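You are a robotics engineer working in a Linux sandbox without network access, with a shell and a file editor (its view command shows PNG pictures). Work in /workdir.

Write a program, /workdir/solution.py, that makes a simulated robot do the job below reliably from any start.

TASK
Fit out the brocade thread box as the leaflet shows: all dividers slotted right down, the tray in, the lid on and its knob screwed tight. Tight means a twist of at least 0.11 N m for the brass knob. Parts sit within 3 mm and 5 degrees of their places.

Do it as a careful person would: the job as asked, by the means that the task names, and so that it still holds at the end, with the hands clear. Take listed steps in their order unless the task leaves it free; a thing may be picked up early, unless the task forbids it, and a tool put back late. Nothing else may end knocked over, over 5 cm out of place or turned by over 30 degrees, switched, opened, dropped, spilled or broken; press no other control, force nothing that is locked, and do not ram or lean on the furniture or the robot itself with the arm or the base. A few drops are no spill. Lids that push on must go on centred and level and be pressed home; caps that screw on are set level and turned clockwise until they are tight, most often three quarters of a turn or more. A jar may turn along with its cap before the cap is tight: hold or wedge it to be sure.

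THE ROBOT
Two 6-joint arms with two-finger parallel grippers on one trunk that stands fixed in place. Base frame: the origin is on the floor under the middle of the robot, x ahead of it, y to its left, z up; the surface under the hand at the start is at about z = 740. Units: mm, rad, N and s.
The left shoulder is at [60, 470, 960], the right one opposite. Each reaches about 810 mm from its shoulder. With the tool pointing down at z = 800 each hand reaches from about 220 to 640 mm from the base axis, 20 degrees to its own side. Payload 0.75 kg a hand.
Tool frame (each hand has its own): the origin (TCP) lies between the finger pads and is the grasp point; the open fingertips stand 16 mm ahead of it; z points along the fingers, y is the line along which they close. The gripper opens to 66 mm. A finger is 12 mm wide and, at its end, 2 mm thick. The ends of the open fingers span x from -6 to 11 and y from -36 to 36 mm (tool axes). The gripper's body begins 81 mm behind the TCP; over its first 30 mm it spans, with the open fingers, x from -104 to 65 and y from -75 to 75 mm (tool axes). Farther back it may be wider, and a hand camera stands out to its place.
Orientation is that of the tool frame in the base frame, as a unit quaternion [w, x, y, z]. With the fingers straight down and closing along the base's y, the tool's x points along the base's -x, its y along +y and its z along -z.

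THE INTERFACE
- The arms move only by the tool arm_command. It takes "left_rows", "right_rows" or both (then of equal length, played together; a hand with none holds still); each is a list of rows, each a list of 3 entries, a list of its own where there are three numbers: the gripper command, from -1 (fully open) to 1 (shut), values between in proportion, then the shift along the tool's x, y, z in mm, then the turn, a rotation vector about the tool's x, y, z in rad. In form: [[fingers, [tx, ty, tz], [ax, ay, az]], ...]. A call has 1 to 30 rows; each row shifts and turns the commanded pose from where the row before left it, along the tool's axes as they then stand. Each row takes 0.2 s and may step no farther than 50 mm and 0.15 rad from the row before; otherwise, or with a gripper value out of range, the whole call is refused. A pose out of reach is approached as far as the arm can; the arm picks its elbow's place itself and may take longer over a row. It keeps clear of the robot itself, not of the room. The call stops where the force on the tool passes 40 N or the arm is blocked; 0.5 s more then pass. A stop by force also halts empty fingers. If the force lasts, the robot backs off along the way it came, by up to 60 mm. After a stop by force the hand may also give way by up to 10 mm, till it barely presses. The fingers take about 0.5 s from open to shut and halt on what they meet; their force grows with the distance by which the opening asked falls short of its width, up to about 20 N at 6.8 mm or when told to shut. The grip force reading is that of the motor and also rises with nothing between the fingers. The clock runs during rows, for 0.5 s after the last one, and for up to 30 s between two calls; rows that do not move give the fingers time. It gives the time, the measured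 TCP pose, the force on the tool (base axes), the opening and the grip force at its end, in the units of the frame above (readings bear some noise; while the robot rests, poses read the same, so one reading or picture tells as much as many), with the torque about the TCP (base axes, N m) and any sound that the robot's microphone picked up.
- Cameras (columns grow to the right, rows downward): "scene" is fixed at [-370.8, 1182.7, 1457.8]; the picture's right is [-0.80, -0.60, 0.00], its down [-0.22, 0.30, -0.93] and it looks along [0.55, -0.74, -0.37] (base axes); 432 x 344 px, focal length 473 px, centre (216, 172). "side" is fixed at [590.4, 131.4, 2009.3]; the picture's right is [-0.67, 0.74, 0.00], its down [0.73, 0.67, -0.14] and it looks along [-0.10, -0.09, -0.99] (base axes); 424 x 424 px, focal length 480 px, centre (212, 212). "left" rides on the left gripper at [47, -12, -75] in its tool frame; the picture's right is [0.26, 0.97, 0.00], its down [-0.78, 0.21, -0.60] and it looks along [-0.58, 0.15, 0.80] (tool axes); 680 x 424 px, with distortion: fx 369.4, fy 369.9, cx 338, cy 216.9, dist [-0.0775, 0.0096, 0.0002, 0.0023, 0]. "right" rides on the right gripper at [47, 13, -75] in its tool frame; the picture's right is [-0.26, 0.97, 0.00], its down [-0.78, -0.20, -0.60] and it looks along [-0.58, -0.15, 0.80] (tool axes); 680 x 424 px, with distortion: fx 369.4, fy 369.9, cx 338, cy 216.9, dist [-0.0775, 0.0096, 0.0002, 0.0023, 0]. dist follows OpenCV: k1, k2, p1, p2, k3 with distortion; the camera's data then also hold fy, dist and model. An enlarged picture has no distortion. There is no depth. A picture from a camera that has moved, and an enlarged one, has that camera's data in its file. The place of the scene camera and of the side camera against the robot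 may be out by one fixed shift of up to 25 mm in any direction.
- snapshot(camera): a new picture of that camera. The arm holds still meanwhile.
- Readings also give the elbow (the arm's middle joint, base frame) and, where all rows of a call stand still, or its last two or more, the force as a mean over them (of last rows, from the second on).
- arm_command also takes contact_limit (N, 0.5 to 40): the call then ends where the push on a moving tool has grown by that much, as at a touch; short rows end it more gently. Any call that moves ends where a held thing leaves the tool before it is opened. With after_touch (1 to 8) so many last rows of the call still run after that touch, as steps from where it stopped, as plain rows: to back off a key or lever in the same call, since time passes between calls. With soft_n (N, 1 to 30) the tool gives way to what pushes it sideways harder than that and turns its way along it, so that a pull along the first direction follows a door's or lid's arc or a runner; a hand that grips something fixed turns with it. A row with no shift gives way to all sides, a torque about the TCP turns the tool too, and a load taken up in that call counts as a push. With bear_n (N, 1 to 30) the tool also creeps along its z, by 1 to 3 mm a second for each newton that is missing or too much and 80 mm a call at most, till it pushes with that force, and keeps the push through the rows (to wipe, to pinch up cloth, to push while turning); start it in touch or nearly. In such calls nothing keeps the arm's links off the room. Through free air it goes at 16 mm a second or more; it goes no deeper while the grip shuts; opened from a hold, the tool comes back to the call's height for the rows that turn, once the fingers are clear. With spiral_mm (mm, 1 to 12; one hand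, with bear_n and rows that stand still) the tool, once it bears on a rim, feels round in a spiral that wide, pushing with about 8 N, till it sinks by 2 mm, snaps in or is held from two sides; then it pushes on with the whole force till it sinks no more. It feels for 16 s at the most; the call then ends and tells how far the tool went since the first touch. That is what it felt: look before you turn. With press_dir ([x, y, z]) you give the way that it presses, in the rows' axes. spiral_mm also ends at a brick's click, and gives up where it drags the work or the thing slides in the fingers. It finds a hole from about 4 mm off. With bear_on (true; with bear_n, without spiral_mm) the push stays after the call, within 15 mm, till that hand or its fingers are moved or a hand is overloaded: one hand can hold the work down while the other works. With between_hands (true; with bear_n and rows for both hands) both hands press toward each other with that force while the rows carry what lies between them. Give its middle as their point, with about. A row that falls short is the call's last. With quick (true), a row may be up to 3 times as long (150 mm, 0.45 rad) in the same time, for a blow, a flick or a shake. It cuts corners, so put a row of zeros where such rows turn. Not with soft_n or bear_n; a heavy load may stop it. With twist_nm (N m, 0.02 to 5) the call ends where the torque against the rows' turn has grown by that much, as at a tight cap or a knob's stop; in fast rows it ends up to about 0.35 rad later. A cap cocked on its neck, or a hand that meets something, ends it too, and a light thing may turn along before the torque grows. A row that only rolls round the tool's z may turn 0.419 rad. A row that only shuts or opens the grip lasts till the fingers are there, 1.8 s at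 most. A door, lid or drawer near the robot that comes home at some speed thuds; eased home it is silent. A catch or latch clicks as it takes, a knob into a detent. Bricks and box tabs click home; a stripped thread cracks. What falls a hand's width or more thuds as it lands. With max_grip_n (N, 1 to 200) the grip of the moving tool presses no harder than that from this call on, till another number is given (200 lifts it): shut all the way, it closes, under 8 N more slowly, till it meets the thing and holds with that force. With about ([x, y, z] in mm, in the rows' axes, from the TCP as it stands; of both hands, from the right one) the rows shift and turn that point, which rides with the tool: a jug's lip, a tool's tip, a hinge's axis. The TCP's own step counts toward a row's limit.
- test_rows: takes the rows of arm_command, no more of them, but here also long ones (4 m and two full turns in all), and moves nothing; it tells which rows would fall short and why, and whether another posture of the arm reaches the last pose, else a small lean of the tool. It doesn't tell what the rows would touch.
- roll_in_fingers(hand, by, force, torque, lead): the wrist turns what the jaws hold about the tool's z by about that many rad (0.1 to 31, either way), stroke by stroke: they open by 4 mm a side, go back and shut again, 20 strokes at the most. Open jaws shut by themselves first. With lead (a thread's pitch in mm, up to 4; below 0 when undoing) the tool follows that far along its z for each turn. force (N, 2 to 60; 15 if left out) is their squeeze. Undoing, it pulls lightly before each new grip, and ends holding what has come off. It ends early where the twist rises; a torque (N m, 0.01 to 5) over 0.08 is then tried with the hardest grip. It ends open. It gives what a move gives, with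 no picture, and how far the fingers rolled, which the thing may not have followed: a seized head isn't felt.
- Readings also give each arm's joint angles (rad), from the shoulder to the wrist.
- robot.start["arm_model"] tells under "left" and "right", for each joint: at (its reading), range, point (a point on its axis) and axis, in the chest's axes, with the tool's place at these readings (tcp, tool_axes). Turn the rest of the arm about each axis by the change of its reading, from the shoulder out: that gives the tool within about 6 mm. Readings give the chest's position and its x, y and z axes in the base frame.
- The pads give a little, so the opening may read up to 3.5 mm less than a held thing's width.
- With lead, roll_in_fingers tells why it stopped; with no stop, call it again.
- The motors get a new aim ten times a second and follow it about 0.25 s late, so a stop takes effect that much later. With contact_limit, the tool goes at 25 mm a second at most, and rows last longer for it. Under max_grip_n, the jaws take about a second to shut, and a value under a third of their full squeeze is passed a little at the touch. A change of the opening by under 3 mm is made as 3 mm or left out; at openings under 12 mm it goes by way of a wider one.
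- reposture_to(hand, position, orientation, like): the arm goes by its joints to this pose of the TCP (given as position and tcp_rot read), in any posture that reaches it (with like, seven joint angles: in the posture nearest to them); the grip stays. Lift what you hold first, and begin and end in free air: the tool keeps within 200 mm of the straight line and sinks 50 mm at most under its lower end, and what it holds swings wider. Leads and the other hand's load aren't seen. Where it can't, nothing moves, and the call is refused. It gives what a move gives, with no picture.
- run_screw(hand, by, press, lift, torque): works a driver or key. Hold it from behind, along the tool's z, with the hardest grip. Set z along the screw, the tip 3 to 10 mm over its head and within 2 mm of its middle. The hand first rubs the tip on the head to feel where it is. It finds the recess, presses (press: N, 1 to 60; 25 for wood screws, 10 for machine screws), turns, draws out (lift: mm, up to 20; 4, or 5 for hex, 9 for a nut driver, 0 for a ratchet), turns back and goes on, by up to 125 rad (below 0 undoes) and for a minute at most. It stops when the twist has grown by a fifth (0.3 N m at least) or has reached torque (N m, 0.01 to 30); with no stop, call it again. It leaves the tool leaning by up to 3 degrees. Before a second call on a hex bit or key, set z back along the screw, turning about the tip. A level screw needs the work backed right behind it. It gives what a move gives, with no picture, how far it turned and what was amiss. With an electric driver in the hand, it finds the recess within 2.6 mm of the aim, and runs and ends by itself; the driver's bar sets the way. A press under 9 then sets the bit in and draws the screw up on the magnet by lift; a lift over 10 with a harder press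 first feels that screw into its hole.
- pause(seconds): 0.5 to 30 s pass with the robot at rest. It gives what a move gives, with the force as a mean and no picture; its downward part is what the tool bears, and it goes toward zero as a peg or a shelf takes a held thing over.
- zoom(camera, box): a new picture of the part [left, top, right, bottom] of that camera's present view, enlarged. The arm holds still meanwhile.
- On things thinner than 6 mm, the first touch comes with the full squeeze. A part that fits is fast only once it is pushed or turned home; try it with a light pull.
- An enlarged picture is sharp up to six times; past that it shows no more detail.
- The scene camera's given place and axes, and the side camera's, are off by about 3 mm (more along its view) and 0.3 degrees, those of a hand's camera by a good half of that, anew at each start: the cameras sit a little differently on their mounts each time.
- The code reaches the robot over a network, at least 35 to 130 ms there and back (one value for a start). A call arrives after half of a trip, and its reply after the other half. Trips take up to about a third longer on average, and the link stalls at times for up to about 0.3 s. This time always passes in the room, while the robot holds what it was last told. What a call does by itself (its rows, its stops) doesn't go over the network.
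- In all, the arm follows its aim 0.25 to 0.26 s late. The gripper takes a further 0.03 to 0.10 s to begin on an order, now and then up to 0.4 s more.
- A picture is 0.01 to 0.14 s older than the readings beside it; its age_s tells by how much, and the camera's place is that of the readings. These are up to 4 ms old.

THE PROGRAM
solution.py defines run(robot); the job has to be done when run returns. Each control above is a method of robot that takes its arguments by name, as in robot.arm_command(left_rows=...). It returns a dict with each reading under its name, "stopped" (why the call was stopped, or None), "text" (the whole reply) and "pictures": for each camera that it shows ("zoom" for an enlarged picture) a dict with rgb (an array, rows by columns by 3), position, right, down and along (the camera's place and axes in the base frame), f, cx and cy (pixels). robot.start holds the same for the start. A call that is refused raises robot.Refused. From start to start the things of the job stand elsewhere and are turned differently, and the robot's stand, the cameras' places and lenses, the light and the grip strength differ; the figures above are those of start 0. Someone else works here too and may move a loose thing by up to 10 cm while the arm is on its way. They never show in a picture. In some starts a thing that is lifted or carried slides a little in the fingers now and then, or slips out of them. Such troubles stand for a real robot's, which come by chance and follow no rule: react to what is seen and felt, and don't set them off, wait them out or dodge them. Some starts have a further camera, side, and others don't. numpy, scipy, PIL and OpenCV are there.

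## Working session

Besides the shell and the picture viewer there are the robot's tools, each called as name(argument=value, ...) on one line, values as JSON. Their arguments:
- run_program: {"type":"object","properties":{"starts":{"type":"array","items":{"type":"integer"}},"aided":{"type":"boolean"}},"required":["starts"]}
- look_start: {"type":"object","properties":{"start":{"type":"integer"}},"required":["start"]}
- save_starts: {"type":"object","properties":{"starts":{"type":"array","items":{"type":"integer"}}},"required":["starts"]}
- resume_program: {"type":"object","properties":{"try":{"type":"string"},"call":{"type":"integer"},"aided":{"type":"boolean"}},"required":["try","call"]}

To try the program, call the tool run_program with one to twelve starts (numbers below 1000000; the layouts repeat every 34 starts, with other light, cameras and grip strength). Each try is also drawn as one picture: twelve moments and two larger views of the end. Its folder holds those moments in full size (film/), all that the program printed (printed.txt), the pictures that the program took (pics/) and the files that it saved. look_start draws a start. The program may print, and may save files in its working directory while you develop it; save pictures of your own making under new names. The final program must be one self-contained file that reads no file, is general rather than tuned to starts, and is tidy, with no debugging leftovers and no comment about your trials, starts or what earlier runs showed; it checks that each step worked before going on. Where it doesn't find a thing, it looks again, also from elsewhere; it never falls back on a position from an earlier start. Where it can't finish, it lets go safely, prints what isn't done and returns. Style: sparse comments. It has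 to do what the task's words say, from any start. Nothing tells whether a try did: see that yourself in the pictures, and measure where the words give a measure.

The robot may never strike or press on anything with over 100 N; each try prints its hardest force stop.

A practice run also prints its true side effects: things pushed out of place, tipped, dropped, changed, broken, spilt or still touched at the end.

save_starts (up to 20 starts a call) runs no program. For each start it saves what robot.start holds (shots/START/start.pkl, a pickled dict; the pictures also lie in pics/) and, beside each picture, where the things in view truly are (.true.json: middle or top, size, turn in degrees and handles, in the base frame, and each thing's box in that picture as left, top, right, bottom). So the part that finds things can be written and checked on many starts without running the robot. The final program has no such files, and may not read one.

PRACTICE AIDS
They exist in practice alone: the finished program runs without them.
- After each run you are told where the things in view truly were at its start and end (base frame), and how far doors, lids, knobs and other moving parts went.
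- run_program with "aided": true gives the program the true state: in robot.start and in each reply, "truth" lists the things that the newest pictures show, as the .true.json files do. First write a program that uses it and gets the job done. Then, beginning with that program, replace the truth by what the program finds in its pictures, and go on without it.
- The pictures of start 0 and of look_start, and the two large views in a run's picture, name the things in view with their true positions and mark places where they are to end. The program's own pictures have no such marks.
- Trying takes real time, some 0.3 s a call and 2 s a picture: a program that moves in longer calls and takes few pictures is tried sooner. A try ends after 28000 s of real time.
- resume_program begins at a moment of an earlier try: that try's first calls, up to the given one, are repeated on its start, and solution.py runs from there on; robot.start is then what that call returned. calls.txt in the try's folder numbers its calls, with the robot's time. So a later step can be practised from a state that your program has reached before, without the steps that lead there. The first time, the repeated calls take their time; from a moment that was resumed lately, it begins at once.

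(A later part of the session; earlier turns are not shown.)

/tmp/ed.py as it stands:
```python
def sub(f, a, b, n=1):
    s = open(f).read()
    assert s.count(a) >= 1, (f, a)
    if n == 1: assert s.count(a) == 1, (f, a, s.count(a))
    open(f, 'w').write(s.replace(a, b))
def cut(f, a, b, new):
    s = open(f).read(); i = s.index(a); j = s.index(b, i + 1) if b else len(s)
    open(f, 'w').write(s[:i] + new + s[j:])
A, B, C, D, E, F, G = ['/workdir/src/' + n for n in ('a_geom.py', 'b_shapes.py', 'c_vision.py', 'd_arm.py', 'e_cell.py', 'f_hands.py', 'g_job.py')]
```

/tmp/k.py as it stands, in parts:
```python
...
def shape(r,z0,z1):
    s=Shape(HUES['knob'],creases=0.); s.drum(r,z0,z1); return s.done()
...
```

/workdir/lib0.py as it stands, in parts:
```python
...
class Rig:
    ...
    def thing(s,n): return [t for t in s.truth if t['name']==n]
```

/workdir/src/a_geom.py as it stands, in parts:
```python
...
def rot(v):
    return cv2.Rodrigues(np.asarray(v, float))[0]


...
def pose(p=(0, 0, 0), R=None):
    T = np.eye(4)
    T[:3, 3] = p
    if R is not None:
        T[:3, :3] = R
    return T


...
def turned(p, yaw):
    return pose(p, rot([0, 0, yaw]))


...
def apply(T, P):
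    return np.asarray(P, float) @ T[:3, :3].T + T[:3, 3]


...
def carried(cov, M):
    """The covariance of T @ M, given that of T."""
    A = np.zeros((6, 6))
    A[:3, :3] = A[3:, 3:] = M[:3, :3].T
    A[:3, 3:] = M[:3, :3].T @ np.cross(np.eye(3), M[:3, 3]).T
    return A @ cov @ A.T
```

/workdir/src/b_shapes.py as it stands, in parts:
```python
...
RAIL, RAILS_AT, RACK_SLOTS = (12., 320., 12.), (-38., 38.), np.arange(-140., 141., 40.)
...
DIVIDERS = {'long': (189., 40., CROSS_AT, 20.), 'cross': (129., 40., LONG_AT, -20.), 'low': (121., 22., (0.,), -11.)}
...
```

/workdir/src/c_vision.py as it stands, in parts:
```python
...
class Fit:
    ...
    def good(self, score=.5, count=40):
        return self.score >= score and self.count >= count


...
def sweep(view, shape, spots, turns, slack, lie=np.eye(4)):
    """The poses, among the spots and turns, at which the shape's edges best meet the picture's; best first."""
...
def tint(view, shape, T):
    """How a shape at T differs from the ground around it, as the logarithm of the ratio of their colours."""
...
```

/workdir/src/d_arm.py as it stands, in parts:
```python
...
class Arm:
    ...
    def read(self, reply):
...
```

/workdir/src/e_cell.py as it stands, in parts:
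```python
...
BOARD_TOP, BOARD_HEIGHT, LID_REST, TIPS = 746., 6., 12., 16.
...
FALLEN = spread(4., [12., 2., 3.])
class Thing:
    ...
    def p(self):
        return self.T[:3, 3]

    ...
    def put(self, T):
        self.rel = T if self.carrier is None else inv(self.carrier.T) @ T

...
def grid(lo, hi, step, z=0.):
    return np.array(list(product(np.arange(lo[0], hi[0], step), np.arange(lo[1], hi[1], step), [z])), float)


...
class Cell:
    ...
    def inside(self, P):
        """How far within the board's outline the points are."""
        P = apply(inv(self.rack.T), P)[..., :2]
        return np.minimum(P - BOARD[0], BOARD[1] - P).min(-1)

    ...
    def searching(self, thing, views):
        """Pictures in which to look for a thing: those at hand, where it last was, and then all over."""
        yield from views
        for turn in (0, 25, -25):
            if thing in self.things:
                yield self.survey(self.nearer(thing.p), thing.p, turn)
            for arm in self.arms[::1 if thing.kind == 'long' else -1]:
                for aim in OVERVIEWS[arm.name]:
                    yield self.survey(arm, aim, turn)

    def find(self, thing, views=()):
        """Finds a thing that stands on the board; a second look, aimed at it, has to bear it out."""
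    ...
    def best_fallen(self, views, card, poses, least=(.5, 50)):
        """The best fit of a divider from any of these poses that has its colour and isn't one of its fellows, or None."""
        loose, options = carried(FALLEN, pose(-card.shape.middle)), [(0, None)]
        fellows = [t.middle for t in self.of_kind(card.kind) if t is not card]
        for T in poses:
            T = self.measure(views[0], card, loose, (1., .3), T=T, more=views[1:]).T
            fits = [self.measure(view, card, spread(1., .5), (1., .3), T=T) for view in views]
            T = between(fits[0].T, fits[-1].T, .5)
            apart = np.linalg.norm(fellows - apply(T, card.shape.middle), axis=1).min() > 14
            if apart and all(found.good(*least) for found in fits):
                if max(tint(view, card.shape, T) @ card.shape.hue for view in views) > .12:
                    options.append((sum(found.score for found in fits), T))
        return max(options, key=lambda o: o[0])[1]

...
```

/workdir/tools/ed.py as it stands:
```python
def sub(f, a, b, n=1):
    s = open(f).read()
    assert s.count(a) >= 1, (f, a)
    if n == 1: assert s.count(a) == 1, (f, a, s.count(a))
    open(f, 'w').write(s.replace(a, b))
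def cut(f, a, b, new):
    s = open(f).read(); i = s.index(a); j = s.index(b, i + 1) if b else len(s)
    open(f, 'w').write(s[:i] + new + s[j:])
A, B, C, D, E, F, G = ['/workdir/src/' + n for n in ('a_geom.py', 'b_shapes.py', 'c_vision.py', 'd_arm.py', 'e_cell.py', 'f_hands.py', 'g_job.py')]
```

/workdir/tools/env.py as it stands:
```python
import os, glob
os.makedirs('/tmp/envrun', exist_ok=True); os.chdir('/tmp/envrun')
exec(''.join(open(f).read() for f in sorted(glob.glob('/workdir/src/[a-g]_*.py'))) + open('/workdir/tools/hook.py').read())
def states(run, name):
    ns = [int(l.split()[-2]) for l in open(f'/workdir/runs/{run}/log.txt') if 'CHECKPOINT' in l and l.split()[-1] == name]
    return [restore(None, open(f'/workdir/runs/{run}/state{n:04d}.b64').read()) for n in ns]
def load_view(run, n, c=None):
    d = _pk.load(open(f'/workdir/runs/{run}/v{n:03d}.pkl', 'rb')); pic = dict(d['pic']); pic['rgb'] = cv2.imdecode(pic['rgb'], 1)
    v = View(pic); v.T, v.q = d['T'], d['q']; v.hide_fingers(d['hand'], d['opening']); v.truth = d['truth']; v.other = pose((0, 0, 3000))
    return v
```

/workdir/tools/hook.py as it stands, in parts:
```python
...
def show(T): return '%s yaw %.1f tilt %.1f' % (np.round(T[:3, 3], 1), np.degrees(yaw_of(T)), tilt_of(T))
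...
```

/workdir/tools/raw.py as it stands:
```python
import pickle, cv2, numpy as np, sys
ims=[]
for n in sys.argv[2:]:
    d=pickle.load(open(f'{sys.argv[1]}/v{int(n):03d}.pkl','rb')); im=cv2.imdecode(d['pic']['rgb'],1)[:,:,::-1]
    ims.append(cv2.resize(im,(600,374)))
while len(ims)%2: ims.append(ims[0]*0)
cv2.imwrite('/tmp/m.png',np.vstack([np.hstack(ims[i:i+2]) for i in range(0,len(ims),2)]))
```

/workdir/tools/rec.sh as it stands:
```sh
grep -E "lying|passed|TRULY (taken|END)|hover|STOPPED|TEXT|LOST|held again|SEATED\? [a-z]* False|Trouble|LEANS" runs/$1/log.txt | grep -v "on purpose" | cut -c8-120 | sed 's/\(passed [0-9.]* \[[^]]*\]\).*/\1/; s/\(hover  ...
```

```bash
cd /workdir && sh tools/rec.sh 063_start163; grep -E "at grasp|shut|lift|DROP" runs/063_start163/log.txt | cut -c1-150
```

```text
c390 TEXT arm_command heard: thud
c403 lying [0. 0. 0.] 5.4548219927679895 [-3. 11. 11.]
c440 passed 2.2 [-0.3  0.2 -0.8]
c443 TRULY taken low est-true [ 1.8  3.5 -3.1] tilt 68/68 z 1118.0
c464 passed 2.4 [-0.4 -0.5 -0.1]
c467 TRULY taken low est-true [ 3.5  2.2 -1.7] tilt 44/44 z 1162.0
c475 hover [-3.7  1.4 43.9] [-0.4  0.4  0.4]
c495 TRULY END low est-true [ 2.2 -0.3 -2.6] tilt 0/1 z 805.0
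c585 lying [0. 0. 0.] 5.926112213817509 [ -3. -11.  11.]
c618 passed 2.2 [-0.2 -0.4  0.9]
c621 TRULY taken low est-true [ 0.9  1.9 -2.2] tilt 90/91 z 1117.0
c641 passed 2.4 [-1.1  0.3  0.1]
c644 TRULY taken low est-true [ 4.3  2.  -1.4] tilt 43/44 z 1161.0
c652 hover [-1.8  0.9 42.1] [-0.5  0.3  0.6]
c670 TRULY END low est-true [ 2.9  0.8 -1.2] tilt 0/0 z 804.0
c701 lying [0. 0. 0.] 12.093628005362268 [-3. 11. 11.]
c733 passed 2.2 [-0.3  0.  -0.3]
c736 TRULY taken low est-true [ 2.1  4.2 -2.6] tilt 68/68 z 1119.0
c755 passed 2.2 [-0.5 -0.  -0.2]
c758 TRULY taken low est-true [ 3.6  3.1 -0.7] tilt 44/44 z 1159.0
c767 hover [ 1.7 -0.1 42.1] [ 0.5 -0.3  0.1]
c788 TRULY END low est-true [ 0.6  0.7 -1. ] tilt 0/0 z 804.0
c789 LEANS end [0, 0, 0] [0, 1, 0] [0, 0] [0] [0]
 784.8 c384 at grasp [-0.4 -0.3 -0.4] [ 0.1 -0.1 -0. ]
 785.9 c385 shut 1.9 [-0.9 -0.1  0.4]
 788.5 c386 lift 1.9 [ 0.8 -0.7 -0.6] [ 0.  -0.1 -0.1] [-0.5  0.  -0.5]
 793.5 c389 DROP 85
 851.1 c417 at grasp [-0.7  1.3 -1. ] [-0.5 -0.2  0.1]
 853.0 c418 shut 21.6 [-2.3  2.3 -0.7]
 855.6 c419 lift 21.6 [-0.4  0.5  0.9] [0.1 0.1 0.1] [ 2.3 -1.8  0.3]
1030.7 c506 at grasp [-0.3  0.7  0.6] [-0.  -0.3 -0.1]
1031.8 c507 shut 2.2 [ 0.8 -1.2  0.6]
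1034.4 c508 lift 2.2 [-0.6  1.2  0.7] [-0.   0.  -0.1] [ 1.1 -0.8 -0.6]
1039.3 c511 DROP 91
1228.3 c595 at grasp [-1.  -0.3 -0.4] [-0.  -0.2 -0. ]
1230.2 c596 shut 21.6 [ 0.1  0.2 -0.6]
1232.9 c597 lift 21.6 [-0.8  0.2 -0.3] [ 0.1 -0.   0.1] [ 1.1  0.  -0.3]
1403.3 c681 at grasp [-0.6 -0.1 -0.2] [-0.1 -0.1  0.2]
1404.5 c682 shut 1.9 [ 0.7 -1.8  0.3]
1407.2 c683 lift 1.9 [0.4 0.8 0.4] [-0.2 -0.1 -0.3] [ 0.6 -0.7 -0.8]
1412.9 c686 DROP 72
1466.9 c712 at grasp [-0.9  0.1 -0.1] [-0.1 -0.2 -0.1]
1469.4 c713 shut 21.6 [1.2 0.2 0.1]
1472.1 c714 lift 21.6 [-0.1 -0.4  0.5] [0.  0.  0.3] [ 1.2 -0.3 -0.4]
```

View /workdir/runs/063_start163/film.png

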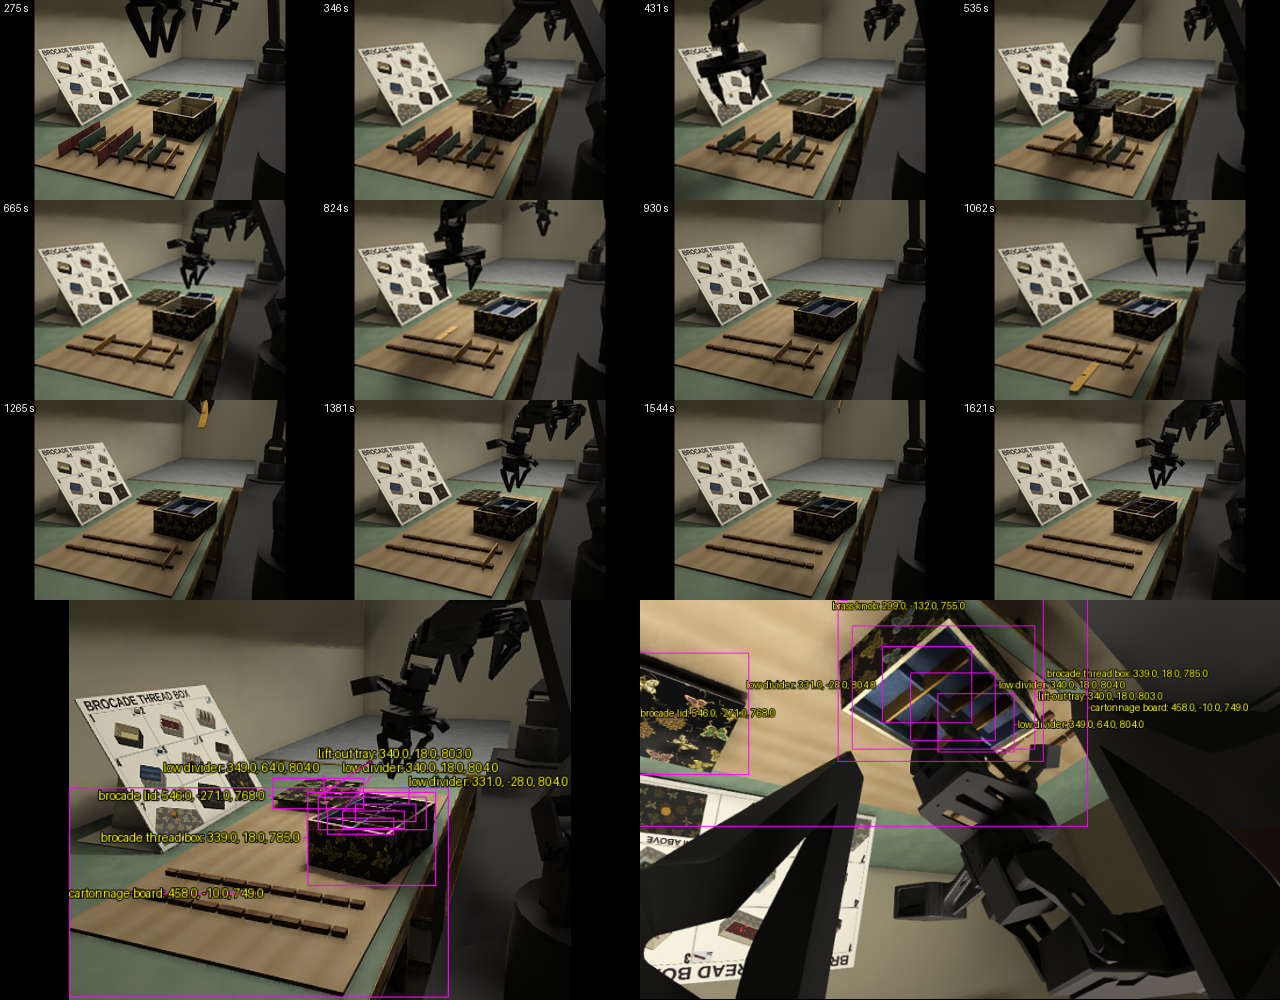

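```bash
cd /workdir && awk '$2 ~ /^c5(1[1-9]|[2-7][0-9]|8[0-5])$/' runs/063_start163/log.txt | grep "fit v" | python3 -c "
import sys,re,collections
best=collections.OrderedDict()
for l in sys.stdin:
    w=l.split(); key=(w[1],w[3]); sc=w[5].split('/')
    m=re.search(r'\[([^\]]*)\] yaw (\S+) tilt (\S+)',l); p=[float(x) for x in m.group(1).split()]
    t=l[l.find('true'):].strip()
    if abs(p[0]-410)<40 and abs(p[1]-340)<70: best.setdefault(key,[]).append((float(sc[0]),sc[1],sc[2],p,m.group(2),m.group(3),t))
for k,v in best.items(): print(k, len(v), max(v))
"; cat src/c_vision.py | sed -n 1,400p
```

```text
('c519', 'v089') 8 (0.74, '107', '112', [382.4, 360.3, 749.2], '90.5', '93.5', 'true [393.0, 360.0] 746.0 -88.0 90')
('c529', 'v092') 2 (0.0, '0', '0', [406.1, 363.6, 860.5], '90.7', '16.6', 'true [393.0, 360.0] 746.0 -88.0 90')
('c540', 'v095') 2 (0.0, '0', '0', [406.1, 363.6, 860.5], '90.7', '16.6', 'true [393.0, 360.0] 746.0 -88.0 90')
('c551', 'v098') 2 (0.0, '0', '0', [406.1, 363.6, 860.5], '90.7', '16.6', 'true [393.0, 360.0] 746.0 -88.0 90')
('c561', 'v101') 2 (0.0, '0', '0', [406.1, 363.6, 860.5], '90.7', '16.6', 'true [393.0, 360.0] 746.0 -88.0 90')
('c570', 'v104') 8 (0.74, '100', '106', [385.8, 359.8, 748.9], '89.8', '93.7', 'true [393.0, 360.0] 746.0 -88.0 90')
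('c579', 'v107') 6 (0.75, '102', '106', [386.1, 361.1, 749.2], '90.8', '100.1', 'true [393.0, 360.0] 746.0 -88.0 90')
('c585', 'v108') 24 (0.77, '195', '218', [386.1, 360.1, 744.8], '90.7', '91.1', 'true [393.0, 360.0] 746.0 -88.0 90')
('c585', 'v109') 12 (0.79, '99', '106', [385.9, 360.1, 745.0], '90.8', '91.0', 'true [393.0, 360.0] 746.0 -88.0 90')


# ---------------------------------------------------------------- vision

# What the left hand's fingers cover of its own camera's view, at unit distance; the right hand is its mirror image.
OPEN_FINGERS = ([(-1.1, -.28), (-.29, -.35), (-.28, -.2), (-.74, .7), (-1.1, .7)],
                [(.3, -.19), (1.1, .2), (1.1, .7), (.4, .7), (.25, -.08)])
SHUT_FINGERS = ([(.02, -.26), (-.62, -.14), (-.78, .3), (-1., .7), (1.1, .7), (.86, .1), (.48, .03)],)


class View:
    """A picture with its camera's pose T; hidden marks the pixels that the hand's own fingers cover."""

    def __init__(self, pic):
        self.rgb = np.asarray(pic['rgb'], np.float32)
        self.h, self.w = self.rgb.shape[:2]
        self.f = np.array([pic['f'], pic.get('fy', pic['f'])], float)
        self.c = np.array([pic['cx'], pic['cy']], float) - .5
        self.dist = np.array(pic.get('dist', np.zeros(5)), float)
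        self.T = pose(pic['position'], square([pic['right'], pic['down'], pic['along']]))
        self.hidden = np.zeros((self.h, self.w), np.uint8)
        self.smooth = cv2.GaussianBlur(self.rgb, (0, 0), .7)
        self.light = np.percentile(self.rgb[::4, ::4].mean(2), 85)
        self.maps = {}

    def hide_fingers(self, hand, opening):
        for outline in (OPEN_FINGERS if opening > 8 else ()) + (SHUT_FINGERS if opening < 60 else ()):
            corners = np.array(outline) * [100 if hand == 'left' else -100, 100]
            cv2.fillPoly(self.hidden, [np.int32(self.pixels(np.c_[corners, np.full(len(corners), 100.)]))], 1)

    def pixels(self, C):
        """Pixels of points given in the camera's frame."""
        n = np.clip(C[..., :2] / np.maximum(C[..., 2:], 1.), -1.8, 1.8)
        if self.dist.any():
            k1, k2, p1, p2, k3 = self.dist
            x, y = n[..., 0], n[..., 1]
            r = x * x + y * y
            n = np.stack([x * k + 2 * p1 * x * y + p2 * (r + 2 * x * x), y * k + p1 * (r + 2 * y * y) + 2 * p2 * x * y], -1)
        return n * self.f + self.c

    def project(self, P):
        return self.pixels(apply(inv(self.T), P))

    def on_plane(self, uv, z):
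        K = np.array([[self.f[0], 0, self.c[0]], [0, self.f[1], self.c[1]], [0, 0, 1]])
        n = cv2.undistortPoints(np.asarray(uv, float).reshape(-1, 1, 2), K, self.dist)[:, 0]
        d = np.c_[n, np.ones(len(n))] @ self.T[:3, :3].T
        return self.T[:3, 3] + d * ((z - self.T[2, 3]) / np.minimum(d[:, 2:], -1e-3))

    def clear(self, uv, margin=3):
        x, y = np.round(uv[..., 0]).astype(int), np.round(uv[..., 1]).astype(int)
        ok = (x >= margin) & (x < self.w - margin) & (y >= margin) & (y < self.h - margin)
        return ok & (self.hidden[np.clip(y, 0, self.h - 1), np.clip(x, 0, self.w - 1)] == 0)


def blocked(eye, P, blocks, slack=.4):
    """Which of the points P lie behind one of the blocks, seen from eye."""
    d = eye - P
    d = np.where(np.abs(d) < 1e-9, 1e-9, d)[:, None]
    a, b = (blocks[:, 0] + slack - P[:, None]) / d, (blocks[:, 1] - slack - P[:, None]) / d
    near, far = np.minimum(a, b).max(2), np.maximum(a, b).min(2)
    return ((near < far) & (far > 0) & (near < 1)).any(1)


def showing(shape, eye):
    """Which of a shape's edge points show from an eye in its frame, and how squarely their two faces look at it."""
    look = unit(eye - shape.points)
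    c1, c2 = (shape.n1 * look).sum(1), (shape.n2 * look).sum(1)
    ok = (np.maximum(c1, c2) > 0) & (np.abs((shape.tangents * look).sum(1)) < .97)
    if not shape.creases:
        ok &= np.minimum(c1, c2) <= 0
    return ok & ~blocked(eye, shape.points, shape.blocks), c1, c2


class Edges:
    """The edge points of a shape at pose T that a view should show; others are (blocks, pose) that may hide them."""

    def __init__(self, view, shape, T, others=()):
        ok, c1, c2 = showing(shape, apply(inv(T), view.T[:3, 3]))
        M = inv(view.T) @ T
        C = apply(M, shape.points)
        ok &= (C[:, 2] > 20) & view.clear(view.pixels(C))
        for blocks, U in others:
            ok &= ~blocked(apply(inv(U), view.T[:3, 3]), apply(inv(U) @ T, shape.points), blocks)
        P, c1, c2 = shape.points[ok], c1[ok], c2[ok]
        self.view, self.points, self.weights, self.dark = view, P, shape.weights[ok], shape.dark

        def px(Q):
            return view.pixels(apply(M, Q))
        self.uv = px(P)
        self.along = unit(px(P + .1 * shape.tangents[ok]) - self.uv)
        normal = self.along[:, ::-1] * [1, -1]
        # Normals point toward the first face if it shows, else toward the part.
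        toward = np.where((c1 > 0)[:, None], shape.into[ok], -shape.n1[ok])
        self.normal = normal * np.where((normal * (px(P + .1 * toward) - self.uv)).sum(1) < 0, -1, 1)[:, None]
        crease = (c1 > 0) & (c2 > 0)
        self.keys = np.where(crease[:, None], shape.keys[ok], shape.hues[ok])
        self.weights = self.weights * np.where(crease & ~shape.keys[ok].any(1), shape.creases, 1.)
        moves = [np.broadcast_to(e, P.shape) for e in np.eye(3)] + [np.cross(e, P) for e in np.eye(3)]
        self.J = np.stack([((px(P + 1e-3 * m) - self.uv) * self.normal).sum(1) * 1e3 for m in moves], 1)

    def profiles(self, reach):
        """Edge strength along each normal, -reach to reach pixels: on a scale up to 1, and as plain slope."""
        steps = np.arange(-reach - 1, reach + 2)
        at = (self.uv[:, None] + steps[:, None] * self.normal[:, None]).astype(np.float32)
        line = 0
        for k in (-3, -1.5, 0, 1.5, 3):
            m = at + (k * self.along[:, None]).astype(np.float32)
            line = line + cv2.remap(self.view.smooth, m[..., 0], m[..., 1], cv2.INTER_LINEAR, borderMode=cv2.BORDER_REPLICATE) / 5
        slope = line[:, 2:] - line[:, :-2]
        g = slope / (line[:, 1:-1] + 25)
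        size = np.linalg.norm(g, axis=2)
        lean = (g * self.keys[:, None]).sum(2)
        size = np.where(self.keys.any(1)[:, None], np.clip(4 * lean, 0, size), size)
        size *= self.view.clear(at[:, 1:-1], 1)
        strength = size ** 2 / (size ** 2 + .12 ** 2)
        if self.dark:
            # A glint or the pattern on a dark part has more dark beyond it; its outline has not.
            gray = np.pad(line.mean(2), ((0, 0), (3, 0)), 'edge')
            beyond = np.minimum(np.minimum(gray[:, :-5], gray[:, 1:-4]), gray[:, 2:-3])
            strength *= np.clip(beyond / self.view.light * 3 - .8, 0, 1)
        return strength, np.linalg.norm(slope, axis=2) * (size > .06)


class Fit:
    def __init__(self, T, cov, score=0., count=0, shown=0):
        self.T, self.cov, self.score, self.count, self.shown = T, cov, score, count, shown

    def good(self, score=.5, count=40):
        return self.score >= score and self.count >= count


def peaks(slope):
    """Local maxima of the profiles, with their fractional offsets."""
    a, b, c = slope[:, :-2], slope[:, 1:-1], slope[:, 2:]
    top = (b > a) & (b >= c) & (b > 0)
    fraction = np.clip(.5 * (a - c) / np.minimum(a - 2 * b + c, -1e-6), -.5, .5)
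    return np.pad(top, ((0, 0), (1, 1))), np.pad(fraction, ((0, 0), (1, 1)))


def vote(sets, centre, cov, rng):
    """The pose step, drawn from about centre, that puts most edge points on edges."""
    J = np.vstack([e.J for e in sets])
    w = np.concatenate([e.weights for e in sets])
    reach = int(np.clip(np.percentile(np.abs(J @ centre) + 3 * np.sqrt(((J @ cov) * J).sum(1)), 90), 5, 70))
    got = [e.profiles(reach) for e in sets]
    marks = np.pad(np.vstack([s * peaks(p)[0] for s, p in got]), ((0, 0), (12, 12)))
    rows, info = np.arange(len(J)), np.linalg.inv(cov)
    mean, now = centre, cov
    for _ in range(9):
        blur = float(np.clip(.35 * np.median(np.sqrt(((J @ now) * J).sum(1))), .9, 5))
        field = marks.copy()
        for k in range(1, int(2.5 * blur) + 1):
            near = np.exp(-.5 * (k / blur) ** 2) * marks
            field[:, k:] = np.maximum(field[:, k:], near[:, :-k])
            field[:, :-k] = np.maximum(field[:, :-k], near[:, k:])
        D = mean + rng.standard_normal((700, 6)) @ np.linalg.cholesky(now).T
        at = np.clip(np.rint(D @ J.T).astype(int) + reach + 12, 0, field.shape[1] - 1)
        score = field[rows, at] @ w / w.sum() - .002 * (((D - centre) @ info) * (D - centre)).sum(1)
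        best = D[np.argsort(-score)[:35]]
        mean, now = best.mean(0), 1.3 * np.cov(best.T) + .05 * now
    return mean


def fit(views, shape, T0, cov, others=(), tries=2):
    """Fits a shape's pose to the views, given that it lies at T0 with that covariance."""
    rng = np.random.default_rng(0)
    best, info = Fit(T0, cov), np.linalg.inv(cov)

    def edges(T):
        sets = [Edges(v, shape, T, others) for v in views]
        return [e for e in sets if len(e.uv)]
    for _ in range(tries):
        T = T0
        for scale in (1., .15):
            sets = edges(T)
            if sum(len(e.uv) for e in sets) < 12:
                return best
            T = nudge(T, vote(sets, np.zeros(6), cov * scale, rng))
        result = None
        for gate in (3., 2., 1.5, 1.2, 1.2):
            sets = edges(T)
            if not sets:
                break
            J = np.vstack([e.J for e in sets])
            w = np.concatenate([e.weights for e in sets])
            strength, slope = (np.vstack(x) for x in zip(*[e.profiles(5) for e in sets]))
            top, frac = peaks(slope)
            where = np.arange(-5, 6) + frac
            scale = np.concatenate([np.full(len(e.uv), np.clip(e.view.f[0] / 900, 1, 1.6)) for e in sets])[:, None]
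            merit = top * strength * np.exp(-.5 * (where / (gate * scale)) ** 2)
            rows, k = np.arange(len(J)), merit.argmax(1)
            miss, merit = where[rows, k], merit[rows, k]
            W = w * merit / 1.5 ** 2
            H = (J.T * W) @ J + info
            T = nudge(T, np.linalg.solve(H, J.T @ (W * miss) + info @ offset(T, T0)))
            result = Fit(T, np.linalg.inv(H), float(w @ merit / w.sum()), int((merit > .3).sum()), len(merit))
        if result and result.score > best.score:
            best = result
        if best.score > .75:
            break
    return best


def edge_maps(view, slack):
    """Edge strength in eight directions, widened by slack pixels."""
    if slack not in view.maps:
        log = np.log(view.smooth + 25)
        gx, gy = cv2.Sobel(log, -1, 1, 0) / 4, cv2.Sobel(log, -1, 0, 1) / 4
        full = np.sqrt((gx * gx + gy * gy).sum(2)) + 1e-6
        maps = []
        for a in np.arange(8) * np.pi / 8:
            g = np.linalg.norm(gx * np.float32(np.cos(a)) + gy * np.float32(np.sin(a)), axis=2)
            m = (g * g / (g * g + .15 ** 2) * (g > .95 * full) * (view.hidden == 0)).astype(np.float32)
            m = cv2.dilate(cv2.blur(m, (3, 3)), np.ones((slack, slack), np.uint8))
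            m = cv2.GaussianBlur(m, (0, 0), slack / 3)
            maps.append(m - .7 * cv2.blur(m, (8 * slack, 8 * slack)))
        view.maps[slack] = np.array(maps)
    return view.maps[slack]


def sweep(view, shape, spots, turns, slack, lie=np.eye(4)):
    """The poses, among the spots and turns, at which the shape's edges best meet the picture's; best first."""
    spots = spots[view.clear(view.project(spots + shape.middle), -60)]
    tiles = np.floor(spots[:, :2] / 130) @ [1, 100]
    maps, found = edge_maps(view, slack), []
    for tile, turn in product(np.unique(tiles), turns):
        shifts = spots[tiles == tile]
        T = turned(shifts.mean(0), turn) @ lie
        keep = np.flatnonzero(showing(shape, apply(inv(T), view.T[:3, 3]))[0])
        keep = keep[::max(1, len(keep) // 80)]
        P, w = apply(T, shape.points[keep]), shape.weights[keep]
        d = view.project(P + shape.tangents[keep] @ T[:3, :3].T) - view.project(P)
        way = np.rint(np.arctan2(d[:, 0], -d[:, 1]) * 8 / np.pi).astype(int) % 8
        uv = view.project(P + (shifts - shifts.mean(0))[:, None])
        x, y = np.clip(np.rint(uv), 0, [view.w - 1, view.h - 1]).astype(int).transpose(2, 0, 1)
        score = (maps[way, y, x] * view.clear(uv)) @ w / w.sum()
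        found += [(score[i], shifts[i], turn) for i in np.argsort(-score)[:40 // len(turns) + 1]]
    poses = []
    for _, p, turn in sorted(found, key=lambda f: -f[0]):
        if all(np.linalg.norm(p - T[:3, 3]) > 18 or abs(wrap(turn - yaw_of(T), np.pi)) > .2 for T in poses):
            poses.append(turned(p, turn))
            yield poses[-1] @ lie


def tint(view, shape, T):
    """How a shape at T differs from the ground around it, as the logarithm of the ratio of their colours."""
    rng = np.random.default_rng(0)
    blocks = shape.blocks[rng.integers(len(shape.blocks), size=300)]
    inner = blocks[:, 0] + (blocks[:, 1] - blocks[:, 0]) * rng.uniform(.15, .85, (300, 3))
    around = unit(rng.normal(size=(300, 3)) * [1, 1, 0]) * (np.abs(shape.corners[0, :2]).max() + rng.uniform(15, 60, (300, 1)))
    colours = []
    for P in (inner, around):
        uv = view.project(apply(T, P))
        x, y = np.rint(uv[view.clear(uv)]).astype(int).T
        if len(x) < 30:
            return np.zeros(3)
        colours.append(np.log(view.smooth[y, x] + 8))
    bright = colours[1].sum(1) >= np.percentile(colours[1].sum(1), 50)
    return np.median(colours[0], axis=0) - np.median(colours[1][bright], axis=0)


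def speckle(view, p, radius):
    """How finely the brightness varies within a level disc about p."""
    disc = np.array([(x, y, 0) for x, y in product(np.linspace(-1, 1, 31), repeat=2) if x * x + y * y < 1])
    uv = view.project(p + radius * disc)
    x, y = np.clip(np.rint(uv), 0, [view.w - 1, view.h - 1]).astype(int).T
    gray = view.smooth.mean(2)
    even = cv2.medianBlur(gray.astype(np.uint8), 2 * int(np.ptp(uv, axis=0).max() / 8 + 1) + 1).astype(float)
    return np.median((np.abs(gray - even) / (even + 25))[y, x])


def slotted(view, kind, T):
    """How much a divider at T differs in colour from its own face where its slots should be."""
    _, height, slots, depth = DIVIDERS[kind]
    P = np.array([(x, 0, height * (depth > 0) - depth * s) for x in slots for s in np.linspace(.3, .8, 6)])
    uv = view.project(apply(T, [P, P + (8, 0, 0), P - (8, 0, 0)]))
    x, y = np.clip(np.rint(uv), 0, [view.w - 1, view.h - 1]).astype(int).transpose(2, 0, 1)
    slot, *beside = np.log(view.smooth[y, x] + 8)
    return np.linalg.norm(slot - beside, axis=2).min(0).mean()
```

```bash
cd /workdir && grep -E "fit v089" runs/063_start163/log.txt | awk '{split($6,a,"/"); if (a[1]>0.6) print}' | cut -c8-100; echo; grep -E "fit v09[01]" runs/063_start163/log.txt | awk '{split($6,a,"/"); if (a[1]>0.45) print}' | cut -c8-100 | head; python3 tools/raw.py runs/063_start163 89 90 91 92
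```

```text
c519   fit v089 low 0.74/98/108 [319.  254.8 750.2] yaw 89.1 tilt 1.5 step [-1.2  1.  -0.4] [
c519   fit v089 low 0.74/98/108 [319.1 254.8 750.1] yaw 89.1 tilt 1.5 step [-0. -0. -0.] [-0.
c519   fit v089 low 0.82/74/78 [240.8 147.2 750.5] yaw 89.2 tilt 9.1 step [ 0.   0.2 -0. ] [ 
c519   fit v089 low 0.74/107/112 [382.3 360.4 749.4] yaw 90.5 tilt 93.5 step [-3.6 -1.1  1.3]
c519   fit v089 low 0.74/107/112 [382.4 360.3 749.2] yaw 90.5 tilt 93.5 step [-0.1 -0.2  0.1]

c525   fit v090 low 0.59/154/220 [249.3 144.3 722.4] yaw 89.0 tilt 13.0 step [ -2.8  -4.  -29
c525   fit v090 low 0.47/65/104 [249.4 146.2 722. ] yaw 89.1 tilt 13.1 step [ 1.9 -0.  -0.4] 
c525   fit v091 low 0.70/86/116 [249.6 147.2 721.9] yaw 89.0 tilt 12.8 step [ 2.9 -0.1 -0.5] 
c525   fit v090 low 0.51/67/114 [224.  148.9 763.9] yaw 89.4 tilt 84.2 step [-0.7  1.2  0. ] 
c525   fit v091 low 0.67/54/66 [236.1 143.5 756.2] yaw 88.6 tilt 147.2 step [ 0.  -0.   0.2] 
c525   fit v090 low 0.63/49/62 [244.7 147.9 778.4] yaw 89.1 tilt 175.3 step [0.1 0.  0.1] [ 0
c525   fit v091 low 0.49/56/114 [244.8 147.8 769.7] yaw 89.9 tilt 119.5 step [ 0. -0.  0.] [-
c525   fit v091 low 0.50/56/114 [244.9 146.9 769.6] yaw 89.7 tilt 120.4 step [-0. -0.  0.] [-
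c525   fit v091 low 0.48/56/114 [244.8 147.8 769.6] yaw 89.9 tilt 118.3 step [ 0.  0. -0.] [-
c525   fit v091 low 0.63/74/105 [247.5 140.  738.5] yaw 88.2 tilt 34.8 step [-2.1 -0.   0.5] 
```

View /tmp/m.png

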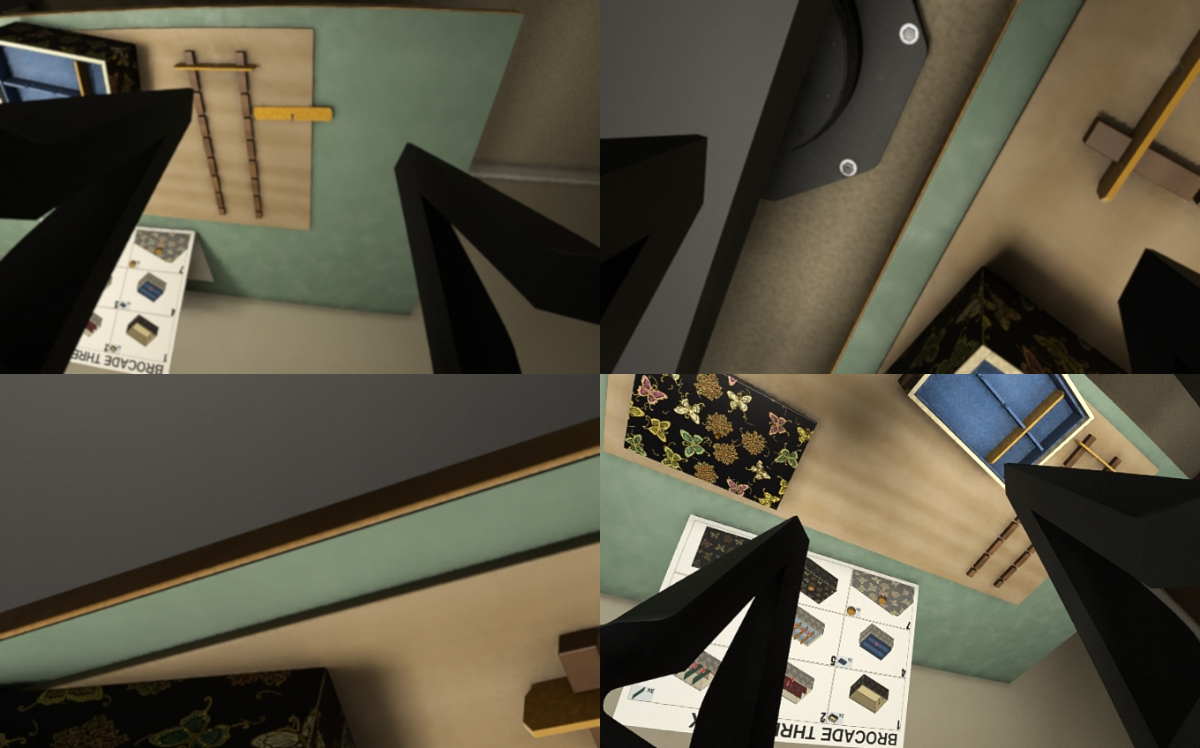

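```bash
cd /workdir && python3 - <<'EOF'
import sys; sys.path.insert(0,'tools')
from ed import *
sub(E, "loose, options = carried(FALLEN, pose(-card.shape.middle)), [(0, None)]", "loose, options = carried(FALLEN, pose(-card.shape.middle)), [(-np.inf, None)]")
sub(E, """            apart = np.linalg.norm(fellows - apply(T, card.shape.middle), axis=1).min() > 14
            if apart and all(found.good(*least) for found in fits):
                if max(tint(view, card.shape, T) @ card.shape.hue for view in views) > .12:
                    options.append((sum(found.score for found in fits), T))
""", """            p, bottom = apply(T, card.shape.middle), apply(T, card.shape.corners)[:, 2].min()
            possible = np.linalg.norm(fellows - p, axis=1).min() > 14 and bottom > self.floor - BOARD_HEIGHT - 8
            if possible and all(found.good(*least) for found in fits):
                if max(tint(view, card.shape, T) @ card.shape.hue for view in views) > .12:
                    options.append((sum(found.score for found in fits) - np.linalg.norm((p - card.middle)[:2]) / 1000, T))
""")
sub(E, "self.arms[::1 if thing.kind == 'long' else -1]", "self.arms[::1 if thing.kind in DIVIDERS else -1]")
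EOF
cat > /tmp/t1.py <<'EOF'
exec(open('/workdir/tools/env.py').read())
c = states('063_start163','low')[1]
card = [p for p in c.parts if not p.done][0]
card.put(turned((406.1,363.6,860.5), np.radians(90.7)))
view = load_view('063_start163', 89)
middle, spots = card.shape.middle, grid((200, -200), (820, 560), 6, c.floor + RAIL[2] / 2)
spots, turns = spots[c.inside(spots) > -70], np.radians(np.arange(0, 180, 5))
poses = [T for lie in (pose(), pose((0, middle[2], 0), rot([np.pi / 2, 0, 0]))) for T in islice(sweep(view, card.shape, spots, turns, 5, lie), 12)]
print(show(c.best_fallen([view], card, [card.T] + poses, (.45, 40))))
EOF
python3 /tmp/t1.py; cat exp_drop.py | head -40; cat exp_slip.py | head -40
```

```text
[382.4 360.3 749.2] yaw 90.5 tilt 93.5
def true_card(c, part):
    t = c.robot.snapshot(camera='scene')['truth']
    a = [a for a in t if a['name'].startswith(part.kind)]
    return min(a, key=lambda a: np.linalg.norm(a['centre'] - part.middle))
def dropper(c, h, aside=(0, 0)):
    real = c.rise
    def rise(a, z=CLEAR):
        if a.load:
            del c.rise
            T = a.tool(a.goal)
            U = a.drawn_in(raised(T, z - T[2, 3]))
            a.glide(between(T, U, (h - 20) / (z - T[2, 3])), 25, 0, 0)
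            if any(aside): a.glide(pose((*aside, 0)) @ a.tool(a.goal), 20, 0, 0)
            log('DROP', '%.0f' % h)
            w = a.load
            a.grip(w + 4)
            a.glide(raised(a.tool(a.goal), 30), 25, 0, 0)
            a.grip(0)
            raise Slipped('let go on purpose')
        real(a, z)
    c.rise = rise
def fix(c):
    for a in c.arms: a.__dict__.setdefault('gentle', False)
def main(robot):
    c = restore(robot, STATE); fix(c)
    rng = np.random.default_rng(SEED)
    for part in [p for p in c.parts if p.kind in DIVIDERS]:
        ends = c.box.T @ turns_of(part.kind, SEATS[part.kind][0])
        arm, grasp, i = c.choose(part, ends)
        dropper(c, rng.uniform(25, 90))
        try:
            c.take(arm, part, grasp)
        except Trouble as e:
            log('trouble', e)
        c.__dict__.pop('rise', None)
        part.attach(c.rack); arm.width = OPEN; part.resting = False
        checkpoint(c, 'dropped')
        try:
            t0 = _time.process_time()
            c.find_fallen(part)
def main(robot):
    c = restore(robot, STATE)
    for a in c.arms: a.read(robot.start); a.rebase()
    c.knob.attach(c.left); c.knob.put(turned(c.left.T[:3, 3] - 22 * UP, 0))
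    try:
        c.recover(c.knob); c.finish()
    except Trouble: log(_tb.format_exc()); print('trouble')
    c.tidy_up(); leans(c, 'tidied')
```

```bash
cd /workdir && grep -H "Looking for" runs/*/printed.txt | grep -v "on purpose" | sed 's/runs\///; s/\/printed.txt//' | cut -c1-140; ls runs | wc -l
```

```text
051_start1003:Looking for the low again: a part slipped out of the left hand.
062_start160:Looking for the low again: something is in the way over the low.
062_start160:Looking for the low again: something is in the way over the low.
062_start160:Looking for the low again: something is in the way over the low.
062_start160:Looking for the low again: something is in the way over the low.
062_start160:Looking for the low again: something is in the way over the low.
106
```

```bash
cd /workdir && grep -H "LOST" runs/*/log.txt | grep -v "on purpose" | sed 's/runs\///; s/\/log.txt//' | cut -c1-140; ls runs | tr '\n' ' '; echo; for r in runs/049_start16[0-3] runs/04[78]*; do echo $r; grep -E "=====|CHECKPOINT" $r/log.txt | grep -E "knob|tray|lid" | cut -c1-70 | tr '\n' ';'; echo; done
```

```text
033_start103: 305.0 c155 LOST the long is not where it was
033_start104:1004.0 c484 LOST the knob did not start on its stud
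033_start109:1068.0 c518 LOST a part slipped out of the right hand
033_start116: 390.9 c202 LOST the long is not in its seat
033_start131: 266.1 c135 LOST the long is not where it was
038_start141:1138.8 c547 LOST the knob did not start on its stud
038_start142: 998.9 c495 LOST a part slipped out of the right hand
038_start142:1190.3 c580 LOST the knob did not start on its stud
038_start144:1111.6 c541 LOST something is in the way over the lid
038_start146:1013.0 c493 LOST the knob is not where it was
043_start149: 786.4 c396 LOST a part slipped out of the right hand
044_start149:1092.1 c553 LOST the knob is not where it was
049_start158: 332.2 c179 LOST a part slipped out of the right hand
049_start162:1152.8 c584 LOST a part slipped out of the left hand
062_start160:1176.9 c591 LOST something is in the way over the low
062_start160:1218.8 c612 LOST something is in the way over the low
062_start160:1261.2 c633 LOST something is in the way over the low
062_start160:1303.4 c654 LOST something is in the way over the low
062_start160:1345.6 c675 LOST something is in the way over the low
003_start1 004_start28 005_start28 006_start28 007_start1 007_start4 007_start9 008_start28 009_start28 010_start28 010_start4 011_start5 012_start29 012_start5 013_start5 014_start5 015_start5 016_start28 017_start28 018_start28 019_start2 019_start28 020_start28 021_start28 022_start28 023_start28 024_start28 025_start28 026_start28 027_start28 028_start28 029_start28 030_start28 032_start34 032_start36 032_start41 032_start47 032_start51 032_start53 032_start63 033_start102 033_start103 033_start104 033_start109 033_start116 033_start131 034_start104 035_start104 036_start104 037_start104 038_start140 038_start141 038_start142 038_start143 038_start144 038_start145 038_start146 038_start147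 039_start141 040_start141 041_start141 042_start142 043_start148 043_start149 043_start150 043_start151 043_start152 043_start153 043_start154 043_start155 044_start149 045_start150 046_start151 047_start150 048_start150 049_start156 049_start157 049_start158 049_start159 049_start160 049_start161 049_start162 049_start163 050_start162 051_start1000 051_start1001 051_start1002 051_start1003 051_start1004 051_start1005 051_start1006 051_start1007 051_start1008 051_start1009 052_start1003 053_start1000 054_start1001 055_start1002 056_start1004 057_start163 058_start163 059_start163 060_start163 061_start160 062_start160 063_start163 
runs/049_start160
 667.4 c335 CHECKPOINT 335 tray; 667.4 c335 ===== tray right cost 6.9 lean 12; 976.3 c488 CHECKPOINT 488 lid; 976.3 c489 ===== lid right cost 4.3 lean 9;1065.9 c528 CHECKPOINT 528 knob;1065.9 c529 ===== knob right cost 18.6 lean 0;
runs/049_start161
 203.5 c107 ===== knob left cost 1.0 lean 0; 718.4 c364 CHECKPOINT 364 tray; 718.4 c364 ===== tray right cost 9.6 lean 18;1028.1 c520 CHECKPOINT 520 lid;1028.1 c521 ===== lid right cost 22.7 lean 27;1120.9 c562 CHECKPOINT 562 knob;1120.9 c563 ===== knob left cost 0.6 lean 0;
runs/049_start162
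 210.1 c110 ===== knob left cost 35.8 lean 27; 690.5 c353 CHECKPOINT 353 tray; 690.5 c353 ===== tray right cost 6.7 lean 15; 992.0 c506 CHECKPOINT 506 lid; 992.0 c507 ===== lid right cost 6.7 lean 18;1081.2 c547 CHECKPOINT 547 knob;1081.2 c548 ===== knob left cost 1.2 lean 0;
runs/049_start163
 666.5 c329 CHECKPOINT 329 tray; 666.5 c329 ===== tray right cost 7.6 lean 6; 967.5 c478 CHECKPOINT 478 lid; 967.5 c479 ===== lid right cost 2.9 lean 9;1060.8 c520 CHECKPOINT 520 knob;1060.8 c521 ===== knob right cost 5.2 lean 0;
runs/047_start150

runs/048_start150
```

```bash
cd /workdir && for r in 033_start109 038_start142 049_start162 043_start149 049_start158; do echo == $r; grep -v "  fit\|settle" runs/$r/log.txt | grep -B4 -A5 "slipped out" | cut -c1-170; grep -A400 "slipped out" runs/$r/log.txt | grep "fit v.* knob" | awk '{split($6,a,"/"); if (a[1]>0.55) print}' | head -2 | cut -c1-190; done
```

```text
== 033_start109
1039.4 c505 shut 24.5 [1.1 0.5 1.6]
1042.0 c506 lift 24.5 [ 0.8 -1.4 -0.9] [ 0.1  0.  -0.1] [-1.5 -1.2 -1.6]
1066.0 c517 borne [2.5 2.4 9.2] [ -0.7  -1.5 154.2] [ 1.   1.8 10.4]
1068.0 c518 STOPPED arm_command stopped in row 8 (right hand): the held thing left the tool; the commanded pose is now the measured one
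1068.0 c518 LOST a part slipped out of the right hand
1171.3 c589 Traceback (most recent call last):
  File "solution.py", line 1657, in retry
    if attempt():
       ~~~~~~~^^
  File "solution.py", line 1756, in <lambda>
--
              ~~~~~~~~~^^^^^^^^^^^^^^^^^^^^^^^^^^^^^^^^^^^^^^^^^^^^^^^^^^^^
  File "solution.py", line 1820, in _r
    r = _rows(self, rows, **o)
  File "solution.py", line 707, in rows
    raise Slipped(f'a part slipped out of the {self.name} hand')
<run_path>.Slipped: a part slipped out of the right hand

During handling of the above exception, another exception occurred:

Traceback (most recent call last):
  File "solution.py", line 1855, in run
1102.9 c543   fit v110 knob 0.56/10/12 [ 378.7 -204.2  743.4] yaw -0.1 tilt 0.1 step [-1.3 -0.2 -0. ] [-0.   0.1 -0.1] true [363.0, -59.0] 824.0 -95.0 90
1110.2 c547   fit v111 knob 0.81/15/15 [464.  105.7 741.7] yaw -0.1 tilt 0.2 step [-0.  -2.3 -1.7] [-0.2  0.  -0.1] true [363.0, -59.0] 824.0 -95.0 90
== 038_start142
 994.3 c493 shut 5.0 [ 3.5  2.3 -0.4]
 997.1 c494 lift 5.0 [ 6.6 -1.4  8.1] [ 0.1  0.8 -0.3] [ 4.5  3.  -3.6]
 998.9 c495 STOPPED arm_command stopped in row 5 (right hand): the held thing left the tool; the commanded pose is now the measured one
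 998.9 c495 TEXT arm_command heard: thud
 998.9 c495 LOST a part slipped out of the right hand
1011.3 c503 ===== lid right cost 9.6 lean 18
1040.3 c517 at grasp [-1.1 -0.5 -0.3] [ 0.1 -0.2  0. ]
1041.3 c518 shut 5.0 [3.2 1.2 1.2]
1044.1 c519 lift 5.0 [ 3.1 -0.2  5.2] [-0.1  0.6 -0. ] [-2.1 -0.9 -2.1]
1061.1 c526 down [ 7.4 -4.8  8.3] [-4.4 -3.8  0. ] [0.7 1.3 0.2] 5.0
1105.0 c544   fit v102 knob 0.72/26/34 [538.9 447.6 746.1] yaw 46.2 tilt 0.0 step [-6.6  5.1  1.2] [-0.  -0.   1.2] true [531.0, 447.0] 746.0 157.0 0
1109.0 c547   fit v103 knob 0.65/24/34 [538.  448.3 747.2] yaw 46.2 tilt 0.0 step [-0.6  1.7  2.4] [0. 0. 0.] true [531.0, 447.0] 746.0 157.0 0
== 049_start162
1131.0 c571 KNOB stood [-21.3  29.4  -1.2] t0.3 [ 0.6 -1.2  0.2] 24.6 true (array([-22.,  28.,  10.]), 0, [388.0, 36.0, 828.0], 0)
1136.6 c575 pinch 24.6 [-1.3  0.2 -0.5] [-0.1 -0.3  0.2]
1150.3 c582 pinch 24.6 [0.8 0.5 0.1] [-0.4  0.2 -0.1]
1152.8 c584 STOPPED arm_command stopped in row 1 (left hand): the held thing left the tool; the commanded pose is now the measured one
1152.8 c584 LOST a part slipped out of the left hand
1261.2 c655 Traceback (most recent call last):
  File "solution.py", line 1780, in retry
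    if attempt():
       ~~~~~~~^^
  File "solution.py", line 1892, in <lambda>
--
              ~~~~~~~~~^^^^^^^^^^^^^^^^^^^^^^^^^^^
  File "solution.py", line 1988, in _r
    r = _rows(self, rows, **o)
  File "solution.py", line 707, in rows
    raise Slipped(f'a part slipped out of the {self.name} hand')
<run_path>.Slipped: a part slipped out of the left hand

During handling of the above exception, another exception occurred:

Traceback (most recent call last):
  File "solution.py", line 1921, in run
1172.2 c596   fit v100 knob 0.74/12/13 [414.  -73.2 749.1] yaw -0.0 tilt 0.9 step [6.  6.8 5.9] [ 0.7 -0.6 -0. ] true [361.0, 71.0] 829.0 17.0 0
1253.7 c649   fit v116 knob 0.69/10/13 [468.4  95.4 743.5] yaw -0.0 tilt 0.1 step [ 0.4 -0.6  0.3] [-0.1 -0.  -0. ] true [361.0, 71.0] 829.0 17.0 0
== 043_start149
 736.7 c376 lift 2.6 [0.9 0.8 0.7] [-0.1  0.   0.1] [-0.2  0.  -1.4]
 745.0 c381 hover [-0.8 -4.2 70.5] [-1.1  0.4 -0.2] [-2.6 -4.1 -1. ] 2.6
 759.1 c387 dipped [ 3.2 -2.7 38.8] [-6.9 -4.5 -0.1] [ 1.7  2.2 -1.4] 2.6
 782.2 c395 level seen [-1.3  2.2 29.7] [3.1 0.2 0.3] [0.6 0.2 3.4] 2.6
 786.4 c396 LOST a part slipped out of the right hand
 933.7 c469 Traceback (most recent call last):
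  File "solution.py", line 1747, in retry
    if attempt():
       ~~~~~~~^^
  File "solution.py", line 1852, in <lambda>
--
              ~~~~~~~~~^^^^^^^^^^^^^^^^^^^^^^^^^^^
  File "solution.py", line 1947, in _r
    r = _rows(self, rows, **o)
  File "solution.py", line 707, in rows
    raise Slipped(f'a part slipped out of the {self.name} hand')
<run_path>.Slipped: a part slipped out of the right hand

During handling of the above exception, another exception occurred:

Traceback (most recent call last):
  File "solution.py", line 1881, in run
== 049_start158
 326.9 c176 at grasp [ 0.2  0.8 -0.4] [-0.2 -0.   0.1]
 327.9 c177 shut 25.0 [ 1.1  1.2 -0.8]
 330.8 c178 lift 25.0 [ 0.9 -1.6  1.4] [-0.3  0.2  0.1] [-0.9 -0.2  0.2]
 332.2 c179 STOPPED arm_command stopped in row 5 (right hand): the held thing left the tool; the commanded pose is now the measured one
 332.2 c179 LOST a part slipped out of the right hand
 343.2 c187 ===== knob right cost 1.8 lean 0
 343.2 c187 aside 18.368042145124814 [ 500.  -150.   745.6] yaw -45.0 tilt 0.0
 368.1 c200 at grasp [ 0.1 -1.5 -0.5] [ 0.  -0.3 -0. ]
 369.1 c201 shut 24.8 [-1.3 -1.2 -0.1]
 371.9 c202 lift 24.8 [ 1.1 -0.2  1.7] [-0.1  0.3  0.1] [-1.7 -2.6 -1.5]
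 339.0 c184   fit v051 knob 0.96/34/34 [370.9 -62.  745. ] yaw -0.0 tilt 0.2 step [-1.1 -2.  -0.6] [-0.2  0.1 -0. ] true [364.0, -57.0] 746.0 -82.0 0
 343.2 c187   fit v052 knob 0.97/34/34 [370.5 -61.4 744.8] yaw 0.0 tilt 0.2 step [-1.5 -1.4 -0.8] [-0.2  0.2  0. ] true [364.0, -57.0] 746.0 -82.0 0
```

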